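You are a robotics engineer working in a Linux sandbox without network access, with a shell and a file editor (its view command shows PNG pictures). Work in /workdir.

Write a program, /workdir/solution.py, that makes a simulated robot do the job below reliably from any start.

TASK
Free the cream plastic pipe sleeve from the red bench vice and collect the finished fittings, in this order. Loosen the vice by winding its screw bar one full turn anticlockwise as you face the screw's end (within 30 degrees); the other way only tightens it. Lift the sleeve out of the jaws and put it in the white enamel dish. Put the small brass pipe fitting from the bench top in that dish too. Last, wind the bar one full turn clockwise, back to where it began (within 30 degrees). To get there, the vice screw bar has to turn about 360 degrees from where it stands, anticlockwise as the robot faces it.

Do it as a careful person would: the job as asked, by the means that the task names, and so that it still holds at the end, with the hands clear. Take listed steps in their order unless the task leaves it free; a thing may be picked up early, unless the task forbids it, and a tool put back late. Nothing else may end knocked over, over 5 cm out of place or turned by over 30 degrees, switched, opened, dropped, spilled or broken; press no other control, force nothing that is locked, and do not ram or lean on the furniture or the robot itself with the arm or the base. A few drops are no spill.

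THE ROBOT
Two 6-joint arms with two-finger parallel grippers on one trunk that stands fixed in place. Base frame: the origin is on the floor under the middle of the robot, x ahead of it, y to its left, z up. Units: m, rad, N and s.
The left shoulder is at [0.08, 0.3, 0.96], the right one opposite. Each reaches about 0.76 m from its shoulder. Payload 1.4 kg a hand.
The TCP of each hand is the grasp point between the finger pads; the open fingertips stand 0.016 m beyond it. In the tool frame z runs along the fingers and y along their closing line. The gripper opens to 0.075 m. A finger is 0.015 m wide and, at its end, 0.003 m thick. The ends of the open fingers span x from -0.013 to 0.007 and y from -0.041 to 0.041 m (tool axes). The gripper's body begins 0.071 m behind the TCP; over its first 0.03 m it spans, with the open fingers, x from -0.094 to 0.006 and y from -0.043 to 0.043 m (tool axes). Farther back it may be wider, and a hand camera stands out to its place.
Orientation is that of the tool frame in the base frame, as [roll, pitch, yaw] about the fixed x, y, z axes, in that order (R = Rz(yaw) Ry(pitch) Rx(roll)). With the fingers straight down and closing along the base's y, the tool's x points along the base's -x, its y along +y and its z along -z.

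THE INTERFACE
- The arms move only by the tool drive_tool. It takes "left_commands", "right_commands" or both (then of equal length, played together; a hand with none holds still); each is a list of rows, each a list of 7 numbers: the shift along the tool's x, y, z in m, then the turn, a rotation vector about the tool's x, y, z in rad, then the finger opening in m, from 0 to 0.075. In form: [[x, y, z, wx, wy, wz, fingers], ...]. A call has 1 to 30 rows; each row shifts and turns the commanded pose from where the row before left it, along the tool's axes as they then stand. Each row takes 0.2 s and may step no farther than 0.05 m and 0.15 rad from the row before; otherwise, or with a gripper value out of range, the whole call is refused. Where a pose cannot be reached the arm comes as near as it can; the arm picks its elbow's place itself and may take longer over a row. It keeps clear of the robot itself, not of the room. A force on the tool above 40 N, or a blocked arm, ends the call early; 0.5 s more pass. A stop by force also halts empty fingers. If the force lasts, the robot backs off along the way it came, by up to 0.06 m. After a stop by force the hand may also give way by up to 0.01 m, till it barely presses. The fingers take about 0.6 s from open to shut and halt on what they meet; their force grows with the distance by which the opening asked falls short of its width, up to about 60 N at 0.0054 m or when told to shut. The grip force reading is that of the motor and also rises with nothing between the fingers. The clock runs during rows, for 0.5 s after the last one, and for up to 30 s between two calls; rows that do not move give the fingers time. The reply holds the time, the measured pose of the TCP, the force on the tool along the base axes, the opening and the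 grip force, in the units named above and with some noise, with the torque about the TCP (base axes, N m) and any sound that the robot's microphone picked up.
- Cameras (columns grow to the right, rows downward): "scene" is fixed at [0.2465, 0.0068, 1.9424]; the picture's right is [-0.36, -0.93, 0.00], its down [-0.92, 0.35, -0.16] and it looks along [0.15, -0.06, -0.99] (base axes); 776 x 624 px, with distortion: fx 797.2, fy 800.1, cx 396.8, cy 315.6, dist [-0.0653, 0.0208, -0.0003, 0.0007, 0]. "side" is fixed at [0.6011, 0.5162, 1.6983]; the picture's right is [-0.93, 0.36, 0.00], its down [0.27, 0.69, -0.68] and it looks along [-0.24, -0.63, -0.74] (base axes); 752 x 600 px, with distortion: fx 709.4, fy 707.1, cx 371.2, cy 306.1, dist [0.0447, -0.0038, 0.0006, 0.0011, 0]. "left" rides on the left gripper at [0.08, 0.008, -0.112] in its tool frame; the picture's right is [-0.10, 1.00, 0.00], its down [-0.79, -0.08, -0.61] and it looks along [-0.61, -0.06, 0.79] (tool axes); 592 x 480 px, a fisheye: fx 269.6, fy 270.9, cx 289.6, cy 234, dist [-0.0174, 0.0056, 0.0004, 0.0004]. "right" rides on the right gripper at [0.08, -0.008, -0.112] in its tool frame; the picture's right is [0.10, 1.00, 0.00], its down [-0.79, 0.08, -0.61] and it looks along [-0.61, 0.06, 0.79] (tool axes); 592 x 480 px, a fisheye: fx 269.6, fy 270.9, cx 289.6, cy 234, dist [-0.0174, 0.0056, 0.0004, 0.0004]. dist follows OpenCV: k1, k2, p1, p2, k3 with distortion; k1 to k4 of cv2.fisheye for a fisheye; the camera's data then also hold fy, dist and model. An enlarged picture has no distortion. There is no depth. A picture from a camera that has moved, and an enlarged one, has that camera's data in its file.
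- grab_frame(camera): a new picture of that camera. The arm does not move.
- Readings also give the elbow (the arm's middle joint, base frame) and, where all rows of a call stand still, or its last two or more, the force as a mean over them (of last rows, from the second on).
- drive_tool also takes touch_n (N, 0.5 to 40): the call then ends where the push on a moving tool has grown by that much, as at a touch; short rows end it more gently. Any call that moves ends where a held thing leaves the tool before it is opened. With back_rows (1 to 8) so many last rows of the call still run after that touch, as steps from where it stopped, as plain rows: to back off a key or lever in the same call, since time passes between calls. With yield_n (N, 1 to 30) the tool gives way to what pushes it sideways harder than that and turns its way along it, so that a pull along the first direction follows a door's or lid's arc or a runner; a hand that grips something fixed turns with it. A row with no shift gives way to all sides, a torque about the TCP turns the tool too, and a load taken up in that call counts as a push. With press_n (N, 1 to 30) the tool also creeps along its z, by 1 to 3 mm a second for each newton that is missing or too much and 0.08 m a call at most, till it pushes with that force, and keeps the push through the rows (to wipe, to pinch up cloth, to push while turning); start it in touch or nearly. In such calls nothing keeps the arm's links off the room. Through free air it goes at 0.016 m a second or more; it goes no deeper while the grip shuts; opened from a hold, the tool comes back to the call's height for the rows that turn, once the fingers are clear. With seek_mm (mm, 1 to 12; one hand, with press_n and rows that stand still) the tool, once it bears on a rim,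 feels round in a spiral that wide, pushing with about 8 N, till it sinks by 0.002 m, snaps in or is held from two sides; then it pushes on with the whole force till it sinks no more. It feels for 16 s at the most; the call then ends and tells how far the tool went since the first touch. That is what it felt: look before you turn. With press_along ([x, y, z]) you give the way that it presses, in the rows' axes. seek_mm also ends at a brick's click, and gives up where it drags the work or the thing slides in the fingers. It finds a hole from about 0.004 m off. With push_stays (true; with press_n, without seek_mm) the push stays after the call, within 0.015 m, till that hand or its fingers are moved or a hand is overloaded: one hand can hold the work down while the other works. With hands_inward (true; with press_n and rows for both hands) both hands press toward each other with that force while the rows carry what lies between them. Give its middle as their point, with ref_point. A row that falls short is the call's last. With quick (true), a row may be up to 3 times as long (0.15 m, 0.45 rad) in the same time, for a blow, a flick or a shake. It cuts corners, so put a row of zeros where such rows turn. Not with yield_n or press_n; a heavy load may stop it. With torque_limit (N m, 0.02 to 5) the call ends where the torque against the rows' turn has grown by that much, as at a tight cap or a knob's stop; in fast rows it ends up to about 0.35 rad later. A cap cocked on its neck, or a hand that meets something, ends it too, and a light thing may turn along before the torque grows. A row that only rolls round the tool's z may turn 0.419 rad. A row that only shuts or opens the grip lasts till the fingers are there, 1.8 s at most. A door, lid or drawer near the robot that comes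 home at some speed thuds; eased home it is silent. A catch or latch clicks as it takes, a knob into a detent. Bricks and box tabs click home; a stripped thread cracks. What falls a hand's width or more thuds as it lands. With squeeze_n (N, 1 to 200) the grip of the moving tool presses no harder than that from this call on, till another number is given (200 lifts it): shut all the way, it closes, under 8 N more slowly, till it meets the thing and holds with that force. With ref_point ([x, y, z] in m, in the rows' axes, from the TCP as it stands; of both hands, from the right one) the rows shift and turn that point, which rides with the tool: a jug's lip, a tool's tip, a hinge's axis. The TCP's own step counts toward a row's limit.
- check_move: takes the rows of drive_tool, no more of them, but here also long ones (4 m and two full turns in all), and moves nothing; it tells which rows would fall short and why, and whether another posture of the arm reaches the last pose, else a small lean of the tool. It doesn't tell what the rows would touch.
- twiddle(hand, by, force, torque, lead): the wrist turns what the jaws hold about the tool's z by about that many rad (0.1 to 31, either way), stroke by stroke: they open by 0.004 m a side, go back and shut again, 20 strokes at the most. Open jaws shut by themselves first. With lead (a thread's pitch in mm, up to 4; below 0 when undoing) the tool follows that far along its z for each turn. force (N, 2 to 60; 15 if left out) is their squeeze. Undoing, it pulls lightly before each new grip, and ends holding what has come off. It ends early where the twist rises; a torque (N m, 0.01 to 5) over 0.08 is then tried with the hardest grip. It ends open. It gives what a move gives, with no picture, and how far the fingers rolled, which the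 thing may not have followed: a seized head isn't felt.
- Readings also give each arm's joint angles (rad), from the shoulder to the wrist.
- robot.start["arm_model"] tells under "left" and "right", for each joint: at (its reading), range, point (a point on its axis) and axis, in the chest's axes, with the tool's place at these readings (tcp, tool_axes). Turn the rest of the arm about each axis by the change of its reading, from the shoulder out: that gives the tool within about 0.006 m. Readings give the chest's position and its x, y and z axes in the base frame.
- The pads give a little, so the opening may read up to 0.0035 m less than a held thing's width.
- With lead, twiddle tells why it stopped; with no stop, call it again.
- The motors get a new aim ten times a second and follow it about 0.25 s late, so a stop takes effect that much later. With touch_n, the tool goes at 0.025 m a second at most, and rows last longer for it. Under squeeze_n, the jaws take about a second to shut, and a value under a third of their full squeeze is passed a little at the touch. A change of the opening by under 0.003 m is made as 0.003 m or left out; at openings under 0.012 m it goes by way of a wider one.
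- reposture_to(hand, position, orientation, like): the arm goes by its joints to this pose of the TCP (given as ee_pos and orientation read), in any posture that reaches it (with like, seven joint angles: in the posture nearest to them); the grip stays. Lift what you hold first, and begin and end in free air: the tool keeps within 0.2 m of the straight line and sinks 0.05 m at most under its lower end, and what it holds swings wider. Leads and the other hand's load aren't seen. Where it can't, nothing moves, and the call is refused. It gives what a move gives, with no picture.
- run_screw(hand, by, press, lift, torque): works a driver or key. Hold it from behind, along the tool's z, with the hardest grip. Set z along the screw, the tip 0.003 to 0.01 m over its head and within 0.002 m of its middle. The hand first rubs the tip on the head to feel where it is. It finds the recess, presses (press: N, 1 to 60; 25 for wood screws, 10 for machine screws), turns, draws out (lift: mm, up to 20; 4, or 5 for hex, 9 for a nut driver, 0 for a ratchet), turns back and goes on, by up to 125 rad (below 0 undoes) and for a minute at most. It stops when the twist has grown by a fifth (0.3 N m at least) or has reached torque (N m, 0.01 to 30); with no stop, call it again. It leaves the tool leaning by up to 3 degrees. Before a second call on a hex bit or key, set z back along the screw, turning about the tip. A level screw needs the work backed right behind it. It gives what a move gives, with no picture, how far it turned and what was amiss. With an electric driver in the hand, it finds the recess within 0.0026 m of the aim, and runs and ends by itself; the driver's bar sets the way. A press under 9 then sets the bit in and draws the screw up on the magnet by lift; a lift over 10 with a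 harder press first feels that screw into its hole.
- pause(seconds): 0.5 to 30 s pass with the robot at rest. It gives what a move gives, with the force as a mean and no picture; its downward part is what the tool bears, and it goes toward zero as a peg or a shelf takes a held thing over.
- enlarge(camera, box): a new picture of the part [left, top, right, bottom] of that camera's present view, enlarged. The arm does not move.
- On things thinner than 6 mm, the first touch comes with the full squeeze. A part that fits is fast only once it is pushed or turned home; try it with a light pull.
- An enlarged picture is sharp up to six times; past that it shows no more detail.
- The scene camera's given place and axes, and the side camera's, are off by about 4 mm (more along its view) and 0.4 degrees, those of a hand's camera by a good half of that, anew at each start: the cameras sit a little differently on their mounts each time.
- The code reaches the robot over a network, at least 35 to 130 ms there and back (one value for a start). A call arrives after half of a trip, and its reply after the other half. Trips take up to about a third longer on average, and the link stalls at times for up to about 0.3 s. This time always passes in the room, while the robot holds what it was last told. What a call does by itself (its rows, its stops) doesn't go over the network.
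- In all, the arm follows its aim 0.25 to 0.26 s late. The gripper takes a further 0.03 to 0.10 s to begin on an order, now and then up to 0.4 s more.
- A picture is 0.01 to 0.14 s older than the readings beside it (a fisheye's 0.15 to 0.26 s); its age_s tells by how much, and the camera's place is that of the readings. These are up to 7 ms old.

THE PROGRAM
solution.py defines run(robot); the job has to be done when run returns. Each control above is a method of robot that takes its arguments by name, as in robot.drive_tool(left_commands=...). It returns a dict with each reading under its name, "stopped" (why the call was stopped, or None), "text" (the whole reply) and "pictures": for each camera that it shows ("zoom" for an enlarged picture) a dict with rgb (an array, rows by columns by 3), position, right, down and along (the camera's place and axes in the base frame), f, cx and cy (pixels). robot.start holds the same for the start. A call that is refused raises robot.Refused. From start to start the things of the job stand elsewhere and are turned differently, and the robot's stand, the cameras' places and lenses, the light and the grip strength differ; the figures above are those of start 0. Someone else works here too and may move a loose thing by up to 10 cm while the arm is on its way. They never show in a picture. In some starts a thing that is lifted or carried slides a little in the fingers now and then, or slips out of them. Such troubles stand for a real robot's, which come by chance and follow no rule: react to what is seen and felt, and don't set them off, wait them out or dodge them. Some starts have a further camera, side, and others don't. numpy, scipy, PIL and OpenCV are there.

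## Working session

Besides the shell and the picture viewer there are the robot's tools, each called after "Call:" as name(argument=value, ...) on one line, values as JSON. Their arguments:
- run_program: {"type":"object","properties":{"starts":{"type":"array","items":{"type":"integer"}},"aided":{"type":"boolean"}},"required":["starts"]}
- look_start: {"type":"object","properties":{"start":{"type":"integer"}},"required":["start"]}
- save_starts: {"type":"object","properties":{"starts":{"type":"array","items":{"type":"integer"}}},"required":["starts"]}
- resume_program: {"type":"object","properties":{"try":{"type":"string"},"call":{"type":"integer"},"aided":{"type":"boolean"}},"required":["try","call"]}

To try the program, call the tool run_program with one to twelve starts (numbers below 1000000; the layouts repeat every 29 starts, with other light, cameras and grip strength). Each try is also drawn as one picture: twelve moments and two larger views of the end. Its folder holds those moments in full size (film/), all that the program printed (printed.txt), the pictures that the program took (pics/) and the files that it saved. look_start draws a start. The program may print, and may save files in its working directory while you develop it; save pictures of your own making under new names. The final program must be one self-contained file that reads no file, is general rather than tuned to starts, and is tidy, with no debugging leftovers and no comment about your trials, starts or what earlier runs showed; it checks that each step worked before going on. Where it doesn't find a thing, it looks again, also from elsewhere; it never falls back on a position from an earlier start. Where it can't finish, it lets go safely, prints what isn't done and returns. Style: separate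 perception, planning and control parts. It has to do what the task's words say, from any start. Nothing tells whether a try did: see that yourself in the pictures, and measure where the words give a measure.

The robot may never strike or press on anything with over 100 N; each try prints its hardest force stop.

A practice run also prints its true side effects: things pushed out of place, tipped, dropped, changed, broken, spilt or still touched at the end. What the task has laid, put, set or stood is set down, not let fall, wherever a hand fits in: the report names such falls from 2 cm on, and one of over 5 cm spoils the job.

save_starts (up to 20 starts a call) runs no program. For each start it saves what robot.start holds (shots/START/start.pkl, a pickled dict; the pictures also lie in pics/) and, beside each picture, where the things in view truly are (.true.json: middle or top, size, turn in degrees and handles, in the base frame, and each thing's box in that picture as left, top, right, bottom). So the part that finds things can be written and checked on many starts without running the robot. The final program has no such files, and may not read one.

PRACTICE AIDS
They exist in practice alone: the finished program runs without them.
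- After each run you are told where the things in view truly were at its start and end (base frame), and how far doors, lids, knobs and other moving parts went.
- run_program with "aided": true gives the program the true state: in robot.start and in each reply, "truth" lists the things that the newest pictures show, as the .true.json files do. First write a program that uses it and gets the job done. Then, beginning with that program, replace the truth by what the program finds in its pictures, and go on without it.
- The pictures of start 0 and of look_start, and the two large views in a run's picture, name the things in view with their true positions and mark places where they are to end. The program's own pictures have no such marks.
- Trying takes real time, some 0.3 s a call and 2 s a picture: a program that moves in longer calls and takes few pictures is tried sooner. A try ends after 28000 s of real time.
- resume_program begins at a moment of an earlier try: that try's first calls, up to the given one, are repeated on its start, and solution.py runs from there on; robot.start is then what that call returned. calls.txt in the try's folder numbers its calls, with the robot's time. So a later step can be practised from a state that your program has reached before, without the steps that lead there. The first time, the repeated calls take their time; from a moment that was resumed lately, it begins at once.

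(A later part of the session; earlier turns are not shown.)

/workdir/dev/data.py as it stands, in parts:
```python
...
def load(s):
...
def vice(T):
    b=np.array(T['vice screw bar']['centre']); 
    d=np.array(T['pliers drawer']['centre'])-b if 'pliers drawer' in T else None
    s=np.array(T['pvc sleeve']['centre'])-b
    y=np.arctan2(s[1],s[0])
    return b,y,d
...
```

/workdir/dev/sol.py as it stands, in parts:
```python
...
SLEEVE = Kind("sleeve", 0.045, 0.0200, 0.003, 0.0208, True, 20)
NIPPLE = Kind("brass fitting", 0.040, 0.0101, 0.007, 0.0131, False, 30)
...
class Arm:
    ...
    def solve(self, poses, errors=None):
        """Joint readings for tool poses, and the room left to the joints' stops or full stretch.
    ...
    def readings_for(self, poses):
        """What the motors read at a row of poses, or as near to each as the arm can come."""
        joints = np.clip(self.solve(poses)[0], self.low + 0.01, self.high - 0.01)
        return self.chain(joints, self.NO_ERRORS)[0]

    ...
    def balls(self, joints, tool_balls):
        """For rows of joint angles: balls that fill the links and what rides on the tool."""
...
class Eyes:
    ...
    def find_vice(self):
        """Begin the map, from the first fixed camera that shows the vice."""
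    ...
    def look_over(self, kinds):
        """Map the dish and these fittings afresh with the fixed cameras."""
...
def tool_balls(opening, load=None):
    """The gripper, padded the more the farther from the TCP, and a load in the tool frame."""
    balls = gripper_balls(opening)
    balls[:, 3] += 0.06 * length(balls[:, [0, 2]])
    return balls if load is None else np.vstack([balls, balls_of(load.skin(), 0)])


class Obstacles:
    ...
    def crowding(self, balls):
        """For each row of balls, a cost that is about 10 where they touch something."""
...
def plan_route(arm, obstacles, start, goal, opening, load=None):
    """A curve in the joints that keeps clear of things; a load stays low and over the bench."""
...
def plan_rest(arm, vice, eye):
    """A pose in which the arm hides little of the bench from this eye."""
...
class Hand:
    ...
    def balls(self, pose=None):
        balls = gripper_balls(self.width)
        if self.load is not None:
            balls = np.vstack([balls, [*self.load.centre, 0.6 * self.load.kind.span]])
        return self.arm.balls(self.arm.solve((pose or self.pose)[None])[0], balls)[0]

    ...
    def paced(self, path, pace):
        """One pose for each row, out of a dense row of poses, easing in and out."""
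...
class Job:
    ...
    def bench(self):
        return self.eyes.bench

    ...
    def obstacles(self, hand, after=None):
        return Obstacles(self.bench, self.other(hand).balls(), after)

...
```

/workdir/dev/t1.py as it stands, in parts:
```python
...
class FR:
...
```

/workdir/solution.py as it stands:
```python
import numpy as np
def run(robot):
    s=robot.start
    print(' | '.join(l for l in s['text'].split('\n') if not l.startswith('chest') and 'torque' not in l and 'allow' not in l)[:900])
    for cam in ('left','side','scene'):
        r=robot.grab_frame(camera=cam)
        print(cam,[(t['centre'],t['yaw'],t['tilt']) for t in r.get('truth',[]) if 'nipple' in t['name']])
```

View /tmp/m3048.png

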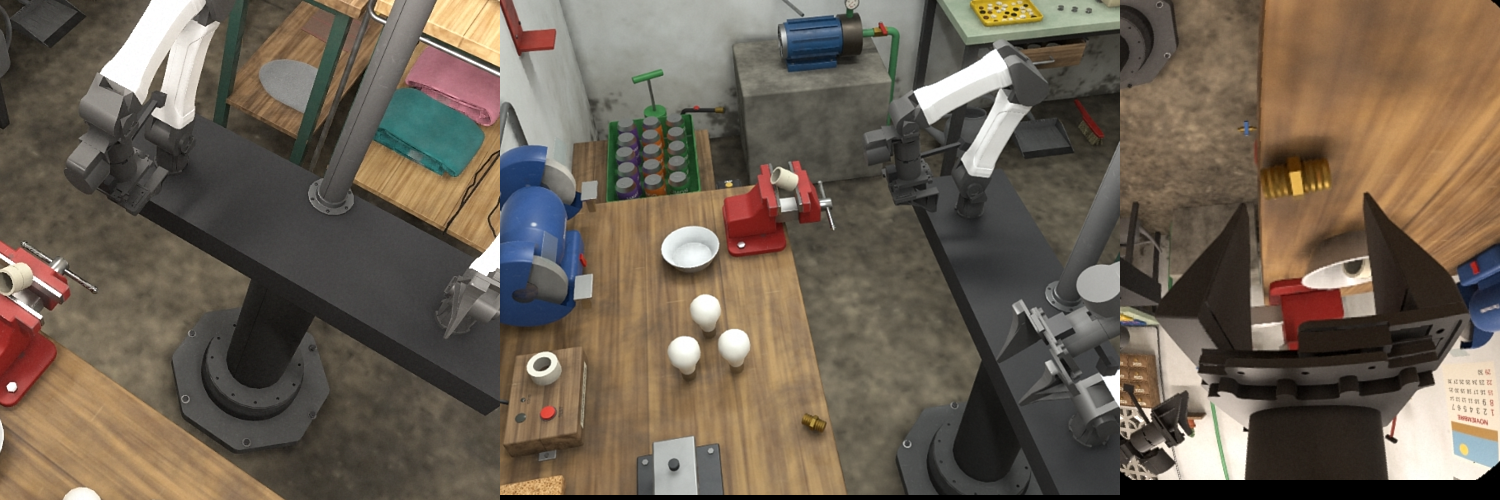

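Call:
resume_program(try="041_start3048", call=6, aided=true)

```text
start 3048: the program ran to its end; ended at 7 s after 3 calls; force stops 0; side effects: none; picture: runs/046_start3048/film.png
truly, at the start (base frame, m): vice screw bar middle [0.422, -0.292, 0.949], turned to 2160.0 degrees (shut 0.0, open 200.0); pvc sleeve middle [0.514, -0.294, 1.04], turned -1.0 degrees; enamel dish middle [0.734, -0.231, 0.922], turned -55.0 degrees; brass nipple middle [0.554, 0.221, 0.917], turned 143.0 degrees; vice jaw middle [0.497, -0.293, 0.973], slid to 0.036 (shut 0.0, open 0.08); pipe coupling middle [0.622, 0.378, 0.921], turned -1.0 degrees; pipe coupling middle [0.626, 0.437, 0.921], turned -1.0 degrees; pipe coupling middle [0.632, 0.492, 0.921], turned -1.0 degrees; pliers middle [0.735, 0.345, 0.749], turned -1.0 degrees; water pump pliers middle [0.734, 0.252, 0.749], turned -1.0 degrees; light bulb middle [0.673, 0.074, 0.956], turned -1.0 degrees; pliers drawer middle [0.741, 0.253, 0.756], slid to 0.0 (shut 0.0, open 0.3); pipe welder switch middle [0.735, 0.483, 0.954], turned to -0.0 degrees (shut 0.0, open 44.0); cross screwdriver middle [0.599, 0.655, 0.919], turned 79.0 degrees; light bulb middle [0.763, 0.072, 0.956], turned -1.0 degrees
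truly, at the end (base frame, m): vice screw bar middle [0.422, -0.292, 0.949], turned to 2160.0 degrees (shut 0.0, open 200.0); pvc sleeve middle [0.514, -0.294, 1.04], turned -1.0 degrees; enamel dish middle [0.734, -0.231, 0.922], turned -55.0 degrees; brass nipple middle [0.554, 0.221, 0.917], turned 143.0 degrees; vice jaw middle [0.497, -0.293, 0.973], slid to 0.036 (shut 0.0, open 0.08); pipe coupling middle [0.622, 0.378, 0.921], turned -1.0 degrees; pipe coupling middle [0.626, 0.437, 0.921], turned -1.0 degrees
truly, parts that move: vice screw bar turns from 0 (shut) to 200 (open) degrees: 2160 at the start, 2160 to 2160 on the way, 2160 at the end; vice jaw slides from 0 (shut) to 80 (open) mm: 36 at the start, 36 to 36 on the way, 36 at the end; pliers drawer slides from 0 (shut) to 300 (open) mm: 0 at the start, 0 to 0 on the way, 0 at the end; pipe welder switch turns from 0 (shut) to 44 (open) degrees: -0 at the start, -0 to -0 on the way, -0 at the end
clock: 7.0 | left_ee_pos: [0.2591, 0.3005, 1.1001] | left_orientation: [3.14, 0.995, -3.141] | left_ft_force: [0.2, -0.7, 4.1] | left_width: 0.0749 | left_finger_force: 0.2 | left_joint angles: [-0.003, -0.895, 0.0, 2.105, 0.939, 1.569, -0.002] | left_elbow: [-0.126, 0.2989, 1.125] | right_ee_pos: [0.3072, -0.301, 0.8845] | right_orientation: [3.137, 0.009, 3.141] | right_ft_force: [-0.1, -0.5, 0.4] | right_width: 0.0749 | right_finger_force: 0.1 | right_joint angles: [-0.005, 0.138, 0.0, 2.066, 0.93, 1.566, -0.005] | right_elbow: [0.116, -0.3001, 1.222]
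left [([0.554, 0.221, 0.917], 143.0, 0)]
side [([0.554, 0.221, 0.917], 143.0, 0)]
scene [([0.554, 0.221, 0.917], 143.0, 0)]
```

Call:
save_starts(starts=[3048])

```text
shots/3048: start.pkl, pics/000_scene.true.json, pics/000_right.true.json, pics/000_left.true.json, pics/000_side.true.json
```

```bash
cd /workdir && cp dev/final_v3.py solution.py; head -c 1800 dev/t1.py; echo; grep -h TEXT runs/0[1-3]*/log.txt | sed -E 's/^.*TEXT //; s/[0-9]+(\.[0-9]+)?/N/g' | cut -c1-200 | sort | uniq -c | sort -rn | head -12
```

```text
from sol import *; from data import *
import sys,warnings; warnings.simplefilter('ignore')
np.set_printoptions(precision=1,suppress=True,linewidth=170)
class FR:
    def __init__(s,st): s.start=st
    def grab_frame(s,camera): return s.start
    def enlarge(s,camera,box):
        p=dict(s.start['pictures'][camera]); k=620/(box[3]-box[1])
        p['rgb']=cv2.resize(p['rgb'][box[1]:box[3],box[0]:box[2]],None,fx=k,fy=k,interpolation=cv2.INTER_CUBIC)
        p['fy']=p.get('fy',p['f'])*k; p['f']*=k; p['cx']=(p['cx']-box[0]+.5)*k-.5; p['cy']=(p['cy']-box[1]+.5)*k-.5
        return {'pictures':{'zoom':p}}
def one(s):
    st,T=load(s); j=Job(FR(st)); e=j.eyes; b,y,_=vice(T)
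    if not e.find_vice(): return '%d novice'%s
    B=e.bench; o='%2d'%s; tr=lambda n:(np.array(T[n]['centre'])-b)@turn(Z,y)
    for cam in ('scene','side'):
        B.dish=None; B.fittings={}; e.survey(cam,[]); v=e.view(cam); o+=' |'+(' nodish' if B.dish is None else '')
        for seek,n in ((e.sleeves,'pvc sleeve'),(e.nipples,'brass nipple')):
            L=[(length(B.vice.frame.inward(f.centre)-tr(n))<.012,m) for f,m in seek(cam,v)]
            hid=np.isnan(v.sample(v.smooth[...,0],v.project(ring(B.vice.frame.outward(tr(n)),Z,.015)))).mean()
            t=max([m for k,m in L if k],default=0); f=max([m for k,m in L if not k],default=0)
            o+=' %s %.2f/%.2f'%(n[-6],t,f)+('h' if hid>.2 else '')+('!!' if (t<.68 and hid<=.2) or f>.5 else '')
    return o
if __name__=='__main__':
    from multiprocessing import Pool
    for o in Pool(2).imap(one,[int(x) for x in sys.argv[1:]] or ALL): print(o)

     14 ['stops so far: N, the hardest at N N']
      4 ['stopped in row N (left hand): the held thing left the tool; the commanded pose is now the measured one']
      2 ["right hand out of reach, approached as far as the arm can: row N (row N: the arm can't take that pose from this posture; short by N m and N rad)"]
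      1 ['stops so far: N, the hardest at N N', 'stopped in row N (right hand): the force on the tool passed its limit at N N (the readings are from after the stop); the commanded pose is now the measured one
      1 ['right hand out of reach, approached as far as the arm can: row N (row N: joint N, N at its end (N is at the shoulder); short by N m and N rad)']
      1 ['heard: thud, thud, thud, thud']
```

```bash
cd /workdir && cat > solution.py <<'E'
def run(robot):
    s=robot.start
    print(' | '.join(l for l in s['text'].split('\n') if not l.startswith(('chest','left')) and 'torque' not in l and 'allow' not in l)[:1200])
E
cd dev && cat > t14.py <<'E'
from t1 import *
np.set_printoptions(precision=3)
st,T=load(3048); j=Job(FR(st)); e=j.eyes
print(e.find_vice(), e.bench.vice.frame.position); e.look_over([SLEEVE,NIPPLE])
h=j.hands['right']; rest=plan_rest(h.arm,j.bench.vice,j.overhead); print('rest',rest.position)
r=plan_route(h.arm,j.obstacles(h),h.aim,rest,h.width)
for p in h.paced(h.arm.readings_for(r),h.BRISK):
    q,room=h.arm.solve(p[None]); print(p.position,q[0],'%.2f %.1f'%(room[0],j.obstacles(h).crowding(h.arm.balls(q,tool_balls(h.width)))[0]))
E
python3 t14.py
```

```text
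True [ 0.411 -0.289  0.946]
rest [ 0.26  -0.3    1.099]
[ 0.299 -0.301  0.888] [-0.009  0.111  2.082  0.949  1.566 -0.005] 0.59 17.4
[ 0.283 -0.303  0.895] [-0.015  0.06   2.113  0.988  1.566 -0.005] 0.55 0.0
[ 0.255 -0.304  0.905] [-0.026 -0.03   2.166  1.054  1.566 -0.005] 0.48 0.0
[ 0.227 -0.305  0.915] [-0.035 -0.125  2.219  1.122  1.566 -0.005] 0.41 0.0
[ 0.199 -0.306  0.923] [-0.044 -0.227  2.274  1.19   1.567 -0.005] 0.35 0.0
[ 0.17  -0.305  0.93 ] [-0.051 -0.341  2.331  1.261  1.567 -0.005] 0.27 0.0
[ 0.141 -0.304  0.935] [-0.055 -0.478  2.389  1.334  1.567 -0.004] 0.20 0.0
[ 0.115 -0.302  0.937] [-0.046 -0.674  2.448  1.404  1.567 -0.004] 0.13 0.0
[ 0.115 -0.301  0.94 ] [-0.026 -0.788  2.454  1.407  1.568 -0.004] 0.13 0.0
[ 0.127 -0.3    0.946] [-0.005 -0.849  2.435  1.379  1.568 -0.003] 0.16 0.0
[ 0.142 -0.298  0.956] [ 0.015 -0.884  2.405  1.338  1.568 -0.003] 0.20 0.0
[ 0.16  -0.296  0.97 ] [ 0.035 -0.905  2.369  1.288  1.568 -0.003] 0.25 0.0
[ 0.179 -0.293  0.987] [ 0.054 -0.914  2.327  1.232  1.569 -0.002] 0.30 0.0
[ 0.198 -0.29   1.007] [ 0.071 -0.916  2.282  1.171  1.569 -0.002] 0.37 0.0
[ 0.217 -0.286  1.029] [ 0.085 -0.911  2.235  1.107  1.569 -0.002] 0.43 0.0
[ 0.234 -0.283  1.053] [ 0.096 -0.902  2.188  1.044  1.569 -0.002] 0.49 0.0
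[ 0.25  -0.281  1.078] [ 0.1   -0.89   2.142  0.98   1.57  -0.001] 0.56 0.0
[ 0.265 -0.282  1.103] [ 0.088 -0.878  2.097  0.917  1.57  -0.001] 0.62 0.0
[ 0.267 -0.292  1.109] [ 0.04  -0.884  2.092  0.903  1.57  -0.   ] 0.63 0.0
[ 0.262 -0.298  1.102] [ 0.011 -0.896  2.107  0.92   1.571 -0.   ] 0.62 0.0
[ 0.26  -0.3    1.099] [ 0.    -0.901  2.114  0.928  1.571 -0.   ] 0.61 0.0
```

Call:
resume_program(try="041_start3048", call=7)

```text
start 3048: the program ran to its end; ended at 9 s after 0 calls; force stops 0; side effects: none; picture: runs/048_start3048/film.png
truly, at the start (base frame, m): vice screw bar middle [0.422, -0.292, 0.949], turned to 2160.0 degrees (shut 0.0, open 200.0); pvc sleeve middle [0.514, -0.294, 1.04], turned -1.0 degrees; enamel dish middle [0.734, -0.231, 0.922], turned -55.0 degrees; brass nipple middle [0.554, 0.221, 0.917], turned 143.0 degrees; vice jaw middle [0.497, -0.293, 0.973], slid to 0.036 (shut 0.0, open 0.08); pipe coupling middle [0.622, 0.378, 0.921], turned -1.0 degrees; pipe coupling middle [0.626, 0.437, 0.921], turned -1.0 degrees; pipe coupling middle [0.632, 0.492, 0.921], turned -1.0 degrees; pliers middle [0.735, 0.345, 0.749], turned -1.0 degrees; water pump pliers middle [0.734, 0.252, 0.749], turned -1.0 degrees; light bulb middle [0.673, 0.074, 0.956], turned -1.0 degrees; pliers drawer middle [0.741, 0.253, 0.756], slid to 0.0 (shut 0.0, open 0.3); pipe welder switch middle [0.735, 0.483, 0.954], turned to -0.0 degrees (shut 0.0, open 44.0); cross screwdriver middle [0.599, 0.655, 0.919], turned 79.0 degrees; light bulb middle [0.763, 0.072, 0.956], turned -1.0 degrees
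truly, at the end (base frame, m): vice screw bar middle [0.422, -0.292, 0.949], turned to 2160.0 degrees (shut 0.0, open 200.0); pvc sleeve middle [0.514, -0.294, 1.04], turned -1.0 degrees; enamel dish middle [0.734, -0.231, 0.922], turned -55.0 degrees; brass nipple middle [0.554, 0.221, 0.917], turned 143.0 degrees; vice jaw middle [0.497, -0.293, 0.973], slid to 0.036 (shut 0.0, open 0.08); pipe coupling middle [0.622, 0.378, 0.921], turned -1.0 degrees; pipe coupling middle [0.626, 0.437, 0.921], turned -1.0 degrees
truly, parts that move: vice screw bar turns from 0 (shut) to 200 (open) degrees: 2160 at the start, 2160 to 2160 on the way, 2160 at the end; vice jaw slides from 0 (shut) to 80 (open) mm: 36 at the start, 36 to 36 on the way, 36 at the end; pliers drawer slides from 0 (shut) to 300 (open) mm: 0 at the start, 0 to 0 on the way, 0 at the end; pipe welder switch turns from 0 (shut) to 44 (open) degrees: -0 at the start, -0 to -0 on the way, -0 at the end
clock: 9.4 | right_ee_pos: [0.1727, -0.2994, 0.927] | right_orientation: [3.134, -0.115, 3.137] | right_ft_force: [4.6, 0.4, 1.9] | right_width: 0.0749 | right_finger_force: 0.0 | right_joint angles: [-0.005, -0.321, 0.0, 2.332, 1.246, 1.564, 0.0] | right_elbow: [-0.003, -0.3, 1.2109] | right hand out of reach, approached as far as the arm can: row 7 (row 7: the arm would meet the robot's body; short by 0.029 m and 0.0 rad)
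```

```bash
cd /workdir && cp dev/final_v3.py solution.py; python3 - <<'E'
from PIL import Image
import glob
d='/workdir/runs/043_start3048/pics/'
im=Image.new('RGB',(1100,450))
a=Image.open(sorted(glob.glob(d+'*side.png'))[-1]).convert('RGB'); im.paste(a.crop((200,0,750,450)),(0,0))
a=Image.open(sorted(glob.glob(d+'*scene.png'))[-1]).convert('RGB'); im.paste(a.crop((150,0,700,450)),(550,0))
im.save('/tmp/m3048.png')
E
```

```text
(no output)
```

View /tmp/m3048.png

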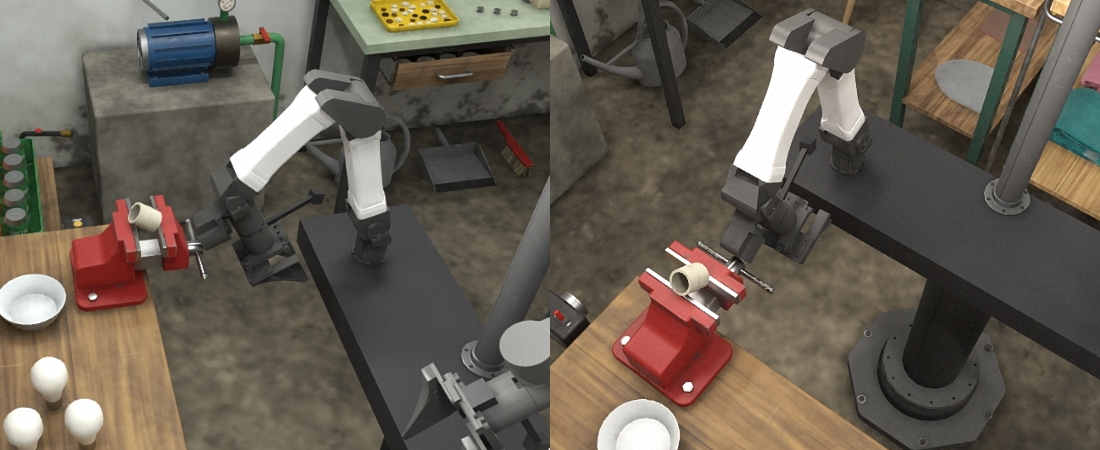

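```bash
cd /workdir && ls && wc -l src/*.py && cat build.sh && cat src/e_control.py
```

```text
build.sh
dev
lg.sh
mk.py
mkresume.py
mont.py
pics
runs
shots
solution.py
src
src_bak1
src_bak2
st.py
start0
tab.py
v
  406 src/a_shapes.py
  646 src/b_see.py
  353 src/d_plan.py
  144 src/e_control.py
  285 src/f_job.py
   76 src/z_debug.py
   17 src/z_fault.py
 1927 total
#!/bin/bash
cd /workdir; cat src/a_shapes.py src/b_see.py src/d_plan.py src/e_control.py src/f_job.py > dev/sol.py
if [ "$1" = final ]; then cp dev/sol.py solution.py; else cat dev/sol.py src/z_debug.py > solution.py; fi
python3 -m pyflakes dev/sol.py 2>/dev/null; python3 -c "import ast;ast.parse(open('solution.py').read())"; wc -l dev/sol.py


# ======================================================================================
# Control
# ======================================================================================

class Slip(Setback):
    """The fingers have closed further on what they held."""


class Hand:
    """Drives one arm to poses on the map."""
    BRISK, STEADY, GENTLE = 0.03, 0.02, 0.008   # longest shift in a row
    LONGEST_TURN, WIDEST = 0.11, 0.075
    SAG = 0.012                                 # by which a rising hand stays under its aim

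    def __init__(self, robot, side):
        self.robot, self.side, self.arm = robot, side, Arm(robot.start, side)
        self.reading, self.width = self.readings(robot.start)
        self.command, self.opening = self.reading, min(self.width, self.WIDEST)
        self.load = None            # the fitting in the fingers, in the tool frame
        self.least_width = 0.0      # fingers closer than this have lost what they held

    def readings(self, reply):
        axes = Rotation.from_euler("xyz", reply[f"{self.side}_orientation"]).as_matrix()
        return Pose(np.array(reply[f"{self.side}_ee_pos"]), axes), reply[f"{self.side}_width"]

    @property
    def pose(self):
        return self.arm.on_map(self.reading)

    @property
    def aim(self):
        return self.arm.on_map(self.command)

    def balls(self, pose=None):
        balls = gripper_balls(self.width)
        if self.load is not None:
            balls = np.vstack([balls, [*self.load.centre, 0.6 * self.load.kind.span]])
        return self.arm.balls(self.arm.solve((pose or self.pose)[None])[0], balls)[0]

    def rows_to(self, command):
        """The step from the last commanded pose to this one, in parts if it is too long."""
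        motion, begin = self.command.motion_to(command), self.command
        parts = int(max(length(motion[:3]) / 0.045, length(motion[3:]) / 0.145)) + 1
        for part in range(1, parts + 1):
            command = begin.after(motion * part / parts)
            step = self.command.motion_to(command).reshape(2, 3) @ self.command.axes
            self.command = command
            yield [*step.ravel().tolist(), float(self.opening)]

    def send(self, commands, **options):
        pending = (row for command in commands for row in self.rows_to(command))
        while rows := list(islice(pending, 30)):
            try:
                reply = self.robot.drive_tool(**{f"{self.side}_commands": rows}, **options)
            except self.robot.Refused as refusal:
                self.command = self.reading
                raise Setback(str(refusal)) from refusal
            self.reading, self.width = self.readings(reply)
            self.command = self.command_after(reply)
            self.check_grip()
            if reply["stopped"]:
                raise (Slip if "left the tool" in reply["stopped"] else Setback)(reply["stopped"])

    def command_after(self, reply):
        """The robot takes back the part of a command that was stopped or fell short."""
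        if reply["stopped"]:
            return self.reading
        short = re.findall(r"short by ([\d.]+) m and ([\d.]+) rad", reply["text"]) or [(0, 0)]
        miss = self.command.motion_to(self.reading).reshape(2, 3)
        taken_back = unit(miss) * np.minimum(length(miss), np.array(short[-1], float))[:, None]
        return self.command.after(taken_back.ravel())

    def paced(self, path, pace):
        """One pose for each row, out of a dense row of poses, easing in and out."""
        turns = rotation_vector(path.axes[1:] @ np.swapaxes(path.axes[:-1], 1, 2))
        run = np.cumsum(np.maximum(length(np.diff(path.position, axis=0)) / pace,
                                   length(turns) / self.LONGEST_TURN))
        strides = np.array([0.3, 0.6, *np.ones(max(int(run[-1]) - 1, 0)), 0.6, 0.35, 0.15])
        marks = np.searchsorted(run, np.cumsum(strides)[:-1] / strides.sum() * run[-1])
        return [path[mark] for mark in (*marks, -1)]

    def follow(self, path, pace):
        """Go along a dense row of poses, and on after a slip if the thing is still held."""
        path = self.arm.readings_for(path)
        for _ in range(6):
            try:
                return self.send(self.paced(path, pace))
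            except Slip:
                apart = (length(path.position - self.reading.position)
                         + 0.1 * length(rotation_vector(path.axes @ self.reading.axes.T)))
                path = path[apart[:-1].argmin():]
        raise Setback("it keeps slipping")

    def move_by(self, motion, pace=GENTLE):
        self.follow(self.aim.after(np.outer(np.linspace(0, 1, 300), motion)), pace)

    def shift_by(self, shift):
        self.move_by(np.append(shift, np.zeros(3)))

    def lift_off(self, shift):
        """Take up the soft joints' slack first, so that the hand does not scrape along."""
        self.shift_by((self.pose.position[2] - self.aim.position[2] + self.SAG) * Z)
        self.shift_by(shift)

    def reach(self, goal, tolerance=0.002):
        """Go straight to the goal, then make up for what the soft joints leave wanting."""
        self.move_by(self.pose.motion_to(goal))
        for _ in range(3):
            miss = self.pose.motion_to(goal)
            if length(miss[:3]) < tolerance:
                return
            self.move_by(miss * min(0.8, 0.005 / length(miss[:3])))
        if length(goal.position - self.pose.position) > 0.015:
            self.move_by(self.aim.motion_to(self.pose))
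            raise Setback(f"the {self.side} hand is held up")

    def open_to(self, opening):
        """Gives whether the fingers got there; if they wedge in something, they come back."""
        self.opening, self.load, self.least_width = min(opening, self.WIDEST), None, 0.0
        self.send([self.command])
        if self.width > self.opening - 0.0004:
            return True
        self.opening = max(self.width - 0.004, 0.0)
        self.send([self.command])
        return False

    def release(self):
        """Open off the load, from higher up if there is no room for the fingers."""
        opening = self.width + 0.014
        for _ in range(3):
            if self.open_to(opening):
                return
            self.shift_by(0.005 * Z)

    def grip(self, force, least_width):
        self.opening, self.least_width = 0.0, least_width
        self.send([self.command], squeeze_n=force)

    def check_grip(self):
        if self.width < self.least_width:
            self.load, self.least_width = None, 0.0
            raise Setback("it is not in the fingers")
```

```bash
cd /workdir && cat src/d_plan.py
```

```text
# ======================================================================================
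# Planning
# ======================================================================================

HOPELESS = 80       # a plan that costs more than this is not tried
STAND_OFF = 0.06    # length of the straight way to and from a grasp or a set-down
LENS = np.array([0.08, 0, -0.112])      # of the hand's camera, in the tool frame


def shortfall(value, wanted):
    """0 where the value is as wanted or more, 1 where it is zero, and more below that."""
    return np.maximum(1 - value / wanted, 0) ** 2


def strain(room):
    return 20 * shortfall(room, 0.08) + shortfall(room, 0.4)


def minimise(cost, low, high, crowd=200):
    """Random search that breeds from its best: the best parameters and their cost."""
    random = np.random.default_rng(0)
    low, high = np.array(low, float), np.array(high, float)
    pool = np.vstack([(low + high) / 2, random.uniform(low, high, (5 * crowd, len(low)))])
    costs = cost(pool)
    for spread in np.geomspace(0.2, 0.01, 14):
        best = np.argsort(costs)[:crowd // 8]
        steps = random.normal(size=(crowd, len(low))) * random.random((crowd, len(low))) ** 2
        fresh = np.clip(pool[random.choice(best, crowd)] + 2 * spread * (high - low) * steps,
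                        low, high)
        pool, costs = np.vstack([pool[best], fresh]), np.append(costs[best], cost(fresh))
    return pool[costs.argmin()], costs.min()


def attitude(heading, tilt, roll=0.0):
    """Tool axes with the fingers raised by tilt from straight down, toward this heading."""
    return turn(Z, heading) @ turn(Y, np.pi - tilt) @ turn(Z, roll)


def tool_balls(opening, load=None):
    """The gripper, padded the more the farther from the TCP, and a load in the tool frame."""
    balls = gripper_balls(opening)
    balls[:, 3] += 0.06 * length(balls[:, [0, 2]])
    return balls if load is None else np.vstack([balls, balls_of(load.skin(), 0)])


class Obstacles:
    """Everything that one arm has to keep clear of, save the kind of fitting that it is after."""
    SHELF_FRONT, SHELF_TOP, MAST_RADIUS = 0.19, 0.885, 0.07     # the robot's own trunk

    def __init__(self, bench, other_arm, after=None):
        self.bench = bench
        self.other_arm = other_arm[other_arm[:, 3] > 0.012]
        self.vice = self.solid(bench.vice.castings() + bench.vice.steelwork())
        self.loose, self.dished = [], []
        for fitting in bench.fittings.values():
            if fitting.kind is not after:
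                group = self.dished if bench.in_dish(fitting) else self.loose
                group.append(self.solid(fitting.parts()))
        self.clutter = cKDTree(np.reshape(bench.clutter, (-1, 3))[:, :2])

    @staticmethod
    def solid(parts):
        """A function that gives the distance of points from these convex parts."""
        planes = [np.unique(ConvexHull(part).equations.round(5), axis=0) for part in parts]
        low, high = np.vstack(parts).min(axis=0), np.vstack(parts).max(axis=0)

        def gaps(points):
            gap = length(points - np.clip(points, low, high))
            near = gap < 0.08
            close = points[near].T
            gap[near] = np.min([(p[:, :3] @ close + p[:, 3:]).max(axis=0) for p in planes], axis=0)
            return gap

        return gaps

    def crowding(self, balls):
        """For each row of balls, a cost that is about 10 where they touch something."""
        bench, points = self.bench, balls[..., :3]
        beyond, height = bench.vice.beyond_bench(points), points[..., 2] - bench.vice.bench_level

        def least(gaps):
            return (gaps - balls[..., 3]).min(axis=-1)

        cost = 10 * shortfall(least(np.maximum(beyond, height)), 0.003)
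        shelf = np.maximum(points[..., 0] - self.SHELF_FRONT, points[..., 2] - self.SHELF_TOP)
        handles = np.maximum(beyond - 0.025, height + 0.1)
        solids = [shelf, handles, length(points[..., :2]) - self.MAST_RADIUS, self.vice(points),
                  cKDTree(self.other_arm[:, :3]).query(points, distance_upper_bound=0.15)[0] - 0.07]
        solids += [gaps(points) for gaps in self.loose]
        if bench.dish is not None:
            solids.append(bench.dish.gaps(points))
        for gap in map(least, solids):
            cost += 8 * shortfall(gap, 0.004) + 2 * shortfall(gap, 0.015)
        for gaps in self.dished:
            cost += 2 * shortfall(least(gaps(points)), 0.008)
        for globe in bench.bulbs:
            gap = least(length(np.maximum(points - globe, [-np.inf, -np.inf, 0])))
            gap -= Bench.BULB_RADIUS
            cost += 20 * shortfall(gap, 0.012) + 4 * shortfall(gap, 0.04)
        across = self.clutter.query(points[..., :2], distance_upper_bound=0.08)[0]
        gap = least(np.maximum(across, height - Bench.CLUTTER_HEIGHT))
        return cost + 5 * shortfall(np.maximum(gap, -0.01), 0.025)


@dataclass
class Crank:
    """The hand holds one end of the bar, pointing a fixed way, and takes it over the top."""
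    vice: Vice
    pointing: np.ndarray

    RADIUS, DEPTH, BACK, OPENING, SQUEEZE = 0.057, -0.002, 0.038, 0.042, 14
    DIP = 14 * DEG      # how far below level a stroke may begin and end
    LAG = 5 * DEG       # by which the soft arm trails its aim

    def poses(self, angles, back=0.0):
        spokes = self.vice.spoke(angles)
        x = flattened(-spokes, self.pointing)
        z = np.broadcast_to(self.pointing, x.shape)
        return Pose(self.vice.slide.position + self.RADIUS * spokes + (self.DEPTH - back) * z,
                    np.stack([x, np.cross(z, x), z], axis=-1))

    def handy_end(self, goal):
        """The angle of that end of the bar which has the way over the top before it."""
        earliest = -np.sign(goal - self.vice.wound) * self.DIP
        return (self.vice.bar_angle - earliest) % np.pi + earliest

    def stroke(self, begin, goal):
        """The hand's way for up to half a turn toward the goal; it follows the screw in or out."""
        sweep = np.clip(goal - self.vice.wound, -np.pi, np.pi)
        end = np.clip(begin + sweep + np.sign(sweep) * self.LAG, -self.DIP, np.pi + self.DIP)
        angles = np.linspace(begin, end, 200)
        travel = -Vice.PITCH * (angles - begin) / (2 * np.pi)
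        return self.poses(angles).moved(np.outer(travel, self.vice.frame.axes[:, 0]))

    def angle_of(self, point):
        _, left, up = self.vice.frame.inward(point)
        return np.pi / 2 + np.arctan2(left, up)


def plan_crank(arm, obstacles, vice):
    """Point the fingers as nearly along the screw as the arm's joints allow."""
    angles = np.linspace(-Crank.DIP / 2, np.pi + Crank.DIP / 2, 13)
    plans = []
    for down in np.arange(0, 46, 3) * DEG:
        for aside in np.arange(-36, 37, 6) * DEG:
            crank = Crank(vice, vice.frame.axes @ turn(Z, aside) @ turn(Y, down) @ X)
            room = min(arm.solve(crank.poses(angles, back))[1].min() for back in (0, Crank.BACK))
            plans.append((strain(room) + (np.hypot(down, 1.5 * aside) / (20 * DEG)) ** 2, crank))
    cost, crank = min(plans, key=lambda plan: plan[0])
    joints, _ = arm.solve(crank.poses(angles, Crank.BACK))
    return cost + obstacles.crowding(arm.balls(joints, tool_balls(Crank.OPENING))).max(), crank


@dataclass
class Visit:
    """A pose of the hand, and the direction in which it leaves that pose."""
    pose: Pose
    away: np.ndarray

    def back(self, distance):
        return self.pose.moved(distance * self.away)

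    def cost(self, arm, obstacles, balls):
        costs = []
        for share in (0, 0.2, 0.5, 1):
            joints, room = arm.solve(self.back(share * STAND_OFF))
            padded = arm.balls(joints, balls) + [0, 0, 0, 0.012 * share]
            costs.append(strain(room) + obstacles.crowding(padded))
        flatness = (1 + self.pose.axes[..., 2, 2]) ** 2
        lens = self.pose.position + self.pose.axes @ LENS
        grazing = np.minimum(shortfall(lens[..., 2] - obstacles.bench.vice.bench_level, 0.05), 3)
        return np.max(costs, axis=0) + 0.2 * np.mean(costs, axis=0) + 4 * flatness + 4 * grazing


@dataclass
class Grasp:
    visit: Visit
    width: float
    opening: float
    load: Fitting       # in the tool frame


def plan_grasp(arm, obstacles, fitting, by_ends):
    """Take the fitting across its body, or by its ends."""
    kind = fitting.kind
    width = kind.span if by_ends else 2 * kind.radius
    opening = width + 0.026
    bearing = np.arctan2(*(fitting.centre - arm.base)[1::-1])

    def visits(choices):
        heading, tilt, roll, slant, depth, off_middle = choices.T
        axes = attitude(bearing + heading, tilt, roll)
        x, y, z = np.moveaxis(axes, -1, 0)
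        held = fitting.centre + np.outer(off_middle, fitting.axis)
        return Visit(Pose(held + 0.001 * x - depth[:, None] * z, axes),
                     flattened(Z - slant[:, None] * z, y))

    def cost(choices):
        visit = visits(choices)
        closing = visit.pose.axes[..., 1]
        along = np.clip(np.abs(closing @ fitting.axis), 0, 1)
        skew = np.arccos(along) if by_ends else np.arcsin(along)
        return (visit.cost(arm, obstacles, tool_balls(opening)) + 1.5 * by_ends
                + (skew / (8 * DEG)) ** 2 + (closing[:, 2] / 0.25) ** 2
                + ((choices[:, 4] + 0.002) / 0.008) ** 2 + (choices[:, 5] / 0.006) ** 2)

    aside = 0 if by_ends else 0.35 * kind.span
    choice, best = minimise(cost, [-1.6, 0, -2.4, 0.2, -0.006, -aside],
                            [1.6, 1.5, 2.4, 1.5, 0.009, aside])
    visit = visits(choice[None])
    pose = visit.pose[0]
    axis = Y if by_ends else flattened(fitting.axis @ pose.axes, Y)
    load = Fitting(kind, pose.inward(fitting.centre), axis)
    return best, Grasp(Visit(pose, visit.away[0]), width, opening, load)


def plan_drag(arm, obstacles, fitting):
    """Lay the shut fingers over the fitting, with their tips as far beyond it as may be."""
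    bearing = np.arctan2(*(fitting.centre - arm.base)[1::-1])
    top = fitting.centre + fitting.kind.radius * Z

    def visits(choices):
        heading, tilt, roll, beyond = choices.T
        axes = attitude(bearing + heading, tilt, roll)
        ahead = flattened(axes[..., 2], Z)
        return Visit(Pose(top + 0.006 * Z + beyond[:, None] * ahead, axes), unit(Z - ahead))

    def cost(choices):
        return (visits(choices).cost(arm, obstacles, tool_balls(0.0))
                + 10 * shortfall(choices[:, 3], 0.02))

    choice, best = minimise(cost, [-0.8, 1.05, -2.2, -0.005], [0.8, 1.2, 2.2, 0.02])
    visit = visits(choice[None])
    return best, Visit(visit.pose[0], visit.away[0])


def plan_set_down(arm, obstacles, grasp, floor, reach, dislike):
    """Set the load down within reach of this point of a floor; dislike rates the places."""
    load = grasp.load
    balls = tool_balls(grasp.width + 0.012, load)
    bearing = np.arctan2(*(floor - arm.base)[1::-1])

    def visits(choices):
        heading, tilt, roll, slant = choices[:, :4].T
        axes = attitude(bearing + heading, tilt, roll)
        height = ((load.centre - load.skin()) @ axes[:, 2].T).max(axis=0)
        centres = floor + choices[:, 4:] + np.outer(height, Z)
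        away = unit(Z - slant[:, None] * axes[..., 2])
        return Visit(Pose(centres - axes @ load.centre, axes), away), centres

    def cost(choices):
        visit, centres = visits(choices)
        fall = centres[:, 2] - floor[2] - load.kind.radius
        return visit.cost(arm, obstacles, balls) + dislike(centres) + (fall / 0.008) ** 2

    choice, best = minimise(cost, [-1.2, 0, -2.2, 0, -reach, -reach, 0.003],
                            [1.2, 1.5, 2.2, 1, reach, reach, 0.018])
    visit, centres = visits(choice[None])
    pose = visit.pose[0]
    return best, Visit(pose, visit.away[0]), Fitting(load.kind, centres[0], pose.axes @ load.axis)


def plan_into_dish(arm, obstacles, grasp, next_arm):
    """A fitting goes beyond the middle as seen from the arm, if any, that brings the next."""
    floor = obstacles.bench.dish.foot + Dish.FLOOR_HEIGHT * Z
    favourite, leeway = floor, 0.025
    if next_arm is not None:
        favourite, leeway = floor + 0.02 * flattened(floor - next_arm.base, Z), 0.008
    return plan_set_down(arm, obstacles, grasp, floor, 0.03,
                         lambda centres: (length((centres - favourite)[:, :2]) / leeway) ** 2)


def plan_onto_bench(arm, obstacles, grasp, next_arm):
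    """Set the load down on a free part of the bench top, from where the next arm can take it."""
    bench = obstacles.bench
    shunned = [bench.dish.foot, bench.middle_of(bench.vice), *bench.bulbs]

    def dislike(centres):
        return ((length((centres - next_arm.base)[:, :2]) / 0.5) ** 6
                + 20 * shortfall(-bench.vice.beyond_bench(centres), 0.08)
                + sum(30 * shortfall(length((centres - place)[:, :2]), 0.2) for place in shunned))

    return plan_set_down(arm, obstacles, grasp, bench.vice.frame.outward([0.2, 0.3, Vice.FOOT]),
                         0.25, dislike)


def plan_route(arm, obstacles, start, goal, opening, load=None):
    """A curve in the joints that keeps clear of things; a load stays low and over the bench."""
    ends = np.array([arm.solve(pose)[0] for pose in (start, goal)])
    balls, vice = tool_balls(opening, load), obstacles.bench.vice

    def curves(bulges, count):
        t = (1 - np.cos(np.linspace(0, np.pi, count)))[:, None] / 2
        early, late = (np.pad(half, [(0, 0), (0, 2)])[:, None] for half in np.hsplit(bulges, 2))
        return (1 - t) * ends[0] + t * ends[1] + 4 * t * (1 - t) * ((1 - t) * early + t * late)

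    def cost(bulges):
        joints = curves(bulges, 20)
        shape, rows = joints.shape[:2], joints.reshape(-1, 6)
        tool = arm.chain(rows)[0].position
        from_ends = np.minimum(length(tool - start.position), length(tool - goal.position))
        padded = arm.balls(rows, balls)
        padded[..., 3] += np.minimum(0.4 * from_ends, 0.02)[:, None]
        trouble = obstacles.crowding(padded) + 20 * shortfall(arm.room(rows), 0.05)
        if load is not None:
            trouble += (10 * np.maximum(tool[:, 2] - vice.bench_level, 0)
                        + 40 * np.maximum(vice.beyond_bench(tool) + 0.05, 0))
        return (trouble.reshape(shape).mean(axis=1)
                + 0.3 * length(np.diff(joints, axis=1)).sum(axis=1)
                + 2 * length(np.diff(tool.reshape(*shape, 3), axis=1)).sum(axis=1))

    bounds = np.tile([0.6, 0.9, 0.9, 0.9], 2)
    bulge, _ = minimise(cost, -bounds, bounds, crowd=32)
    return arm.chain(np.clip(curves(bulge[None], 2000)[0], arm.low, arm.high))[0]


def drawn_in(arm, heading):
    """A pose high by the shoulder."""
    return Pose(arm.base + turn(Z, heading) @ [0.2, 0, 0.18], attitude(heading, 1.0))


def plan_rest(arm, vice, eye):
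    """A pose in which the arm hides little of the bench from this eye."""
    headings = np.arange(-40, 41, 10) * DEG
    poses = drawn_in(arm, headings)
    points = arm.balls(arm.solve(poses)[0], gripper_balls(0.05))[..., :3]
    shadows = eye + (points - eye) * (vice.bench_level - eye[2]) / (points[..., 2:] - eye[2])
    cover = shortfall(vice.beyond_bench(shadows).min(axis=1), 0.04)
    return poses[np.argmin(cover + np.abs(headings))]


def plan_lookout(arm, obstacles, point):
    """A pose well clear of things, from which the hand's camera sees a point past the fingers."""
    bearing = np.arctan2(*(point - arm.base)[1::-1])

    def poses(choices):
        heading, tilt, out, up = choices.T
        return Pose(arm.base + np.outer(out, turn(Z, bearing) @ X) + np.outer(up, Z),
                    attitude(bearing + heading, tilt))

    def cost(choices):
        pose = poses(choices)
        joints, room = arm.solve(pose)
        sight = point - pose.position - pose.axes @ LENS
        askance = length(unit(sight) - pose.axes @ unit(Z - 0.35 * X))
        padded = arm.balls(joints, tool_balls(0.075)) + [0, 0, 0, 0.06]
        return (strain(room) + obstacles.crowding(padded) + (askance / 0.3) ** 2
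                + ((length(sight) - 0.28) / 0.15) ** 2)

    choice, _ = minimise(cost, [-0.5, 0, 0.15, 0.15], [0.5, 1.5, 0.5, 0.35], crowd=64)
    return poses(choice[None])[0]
```

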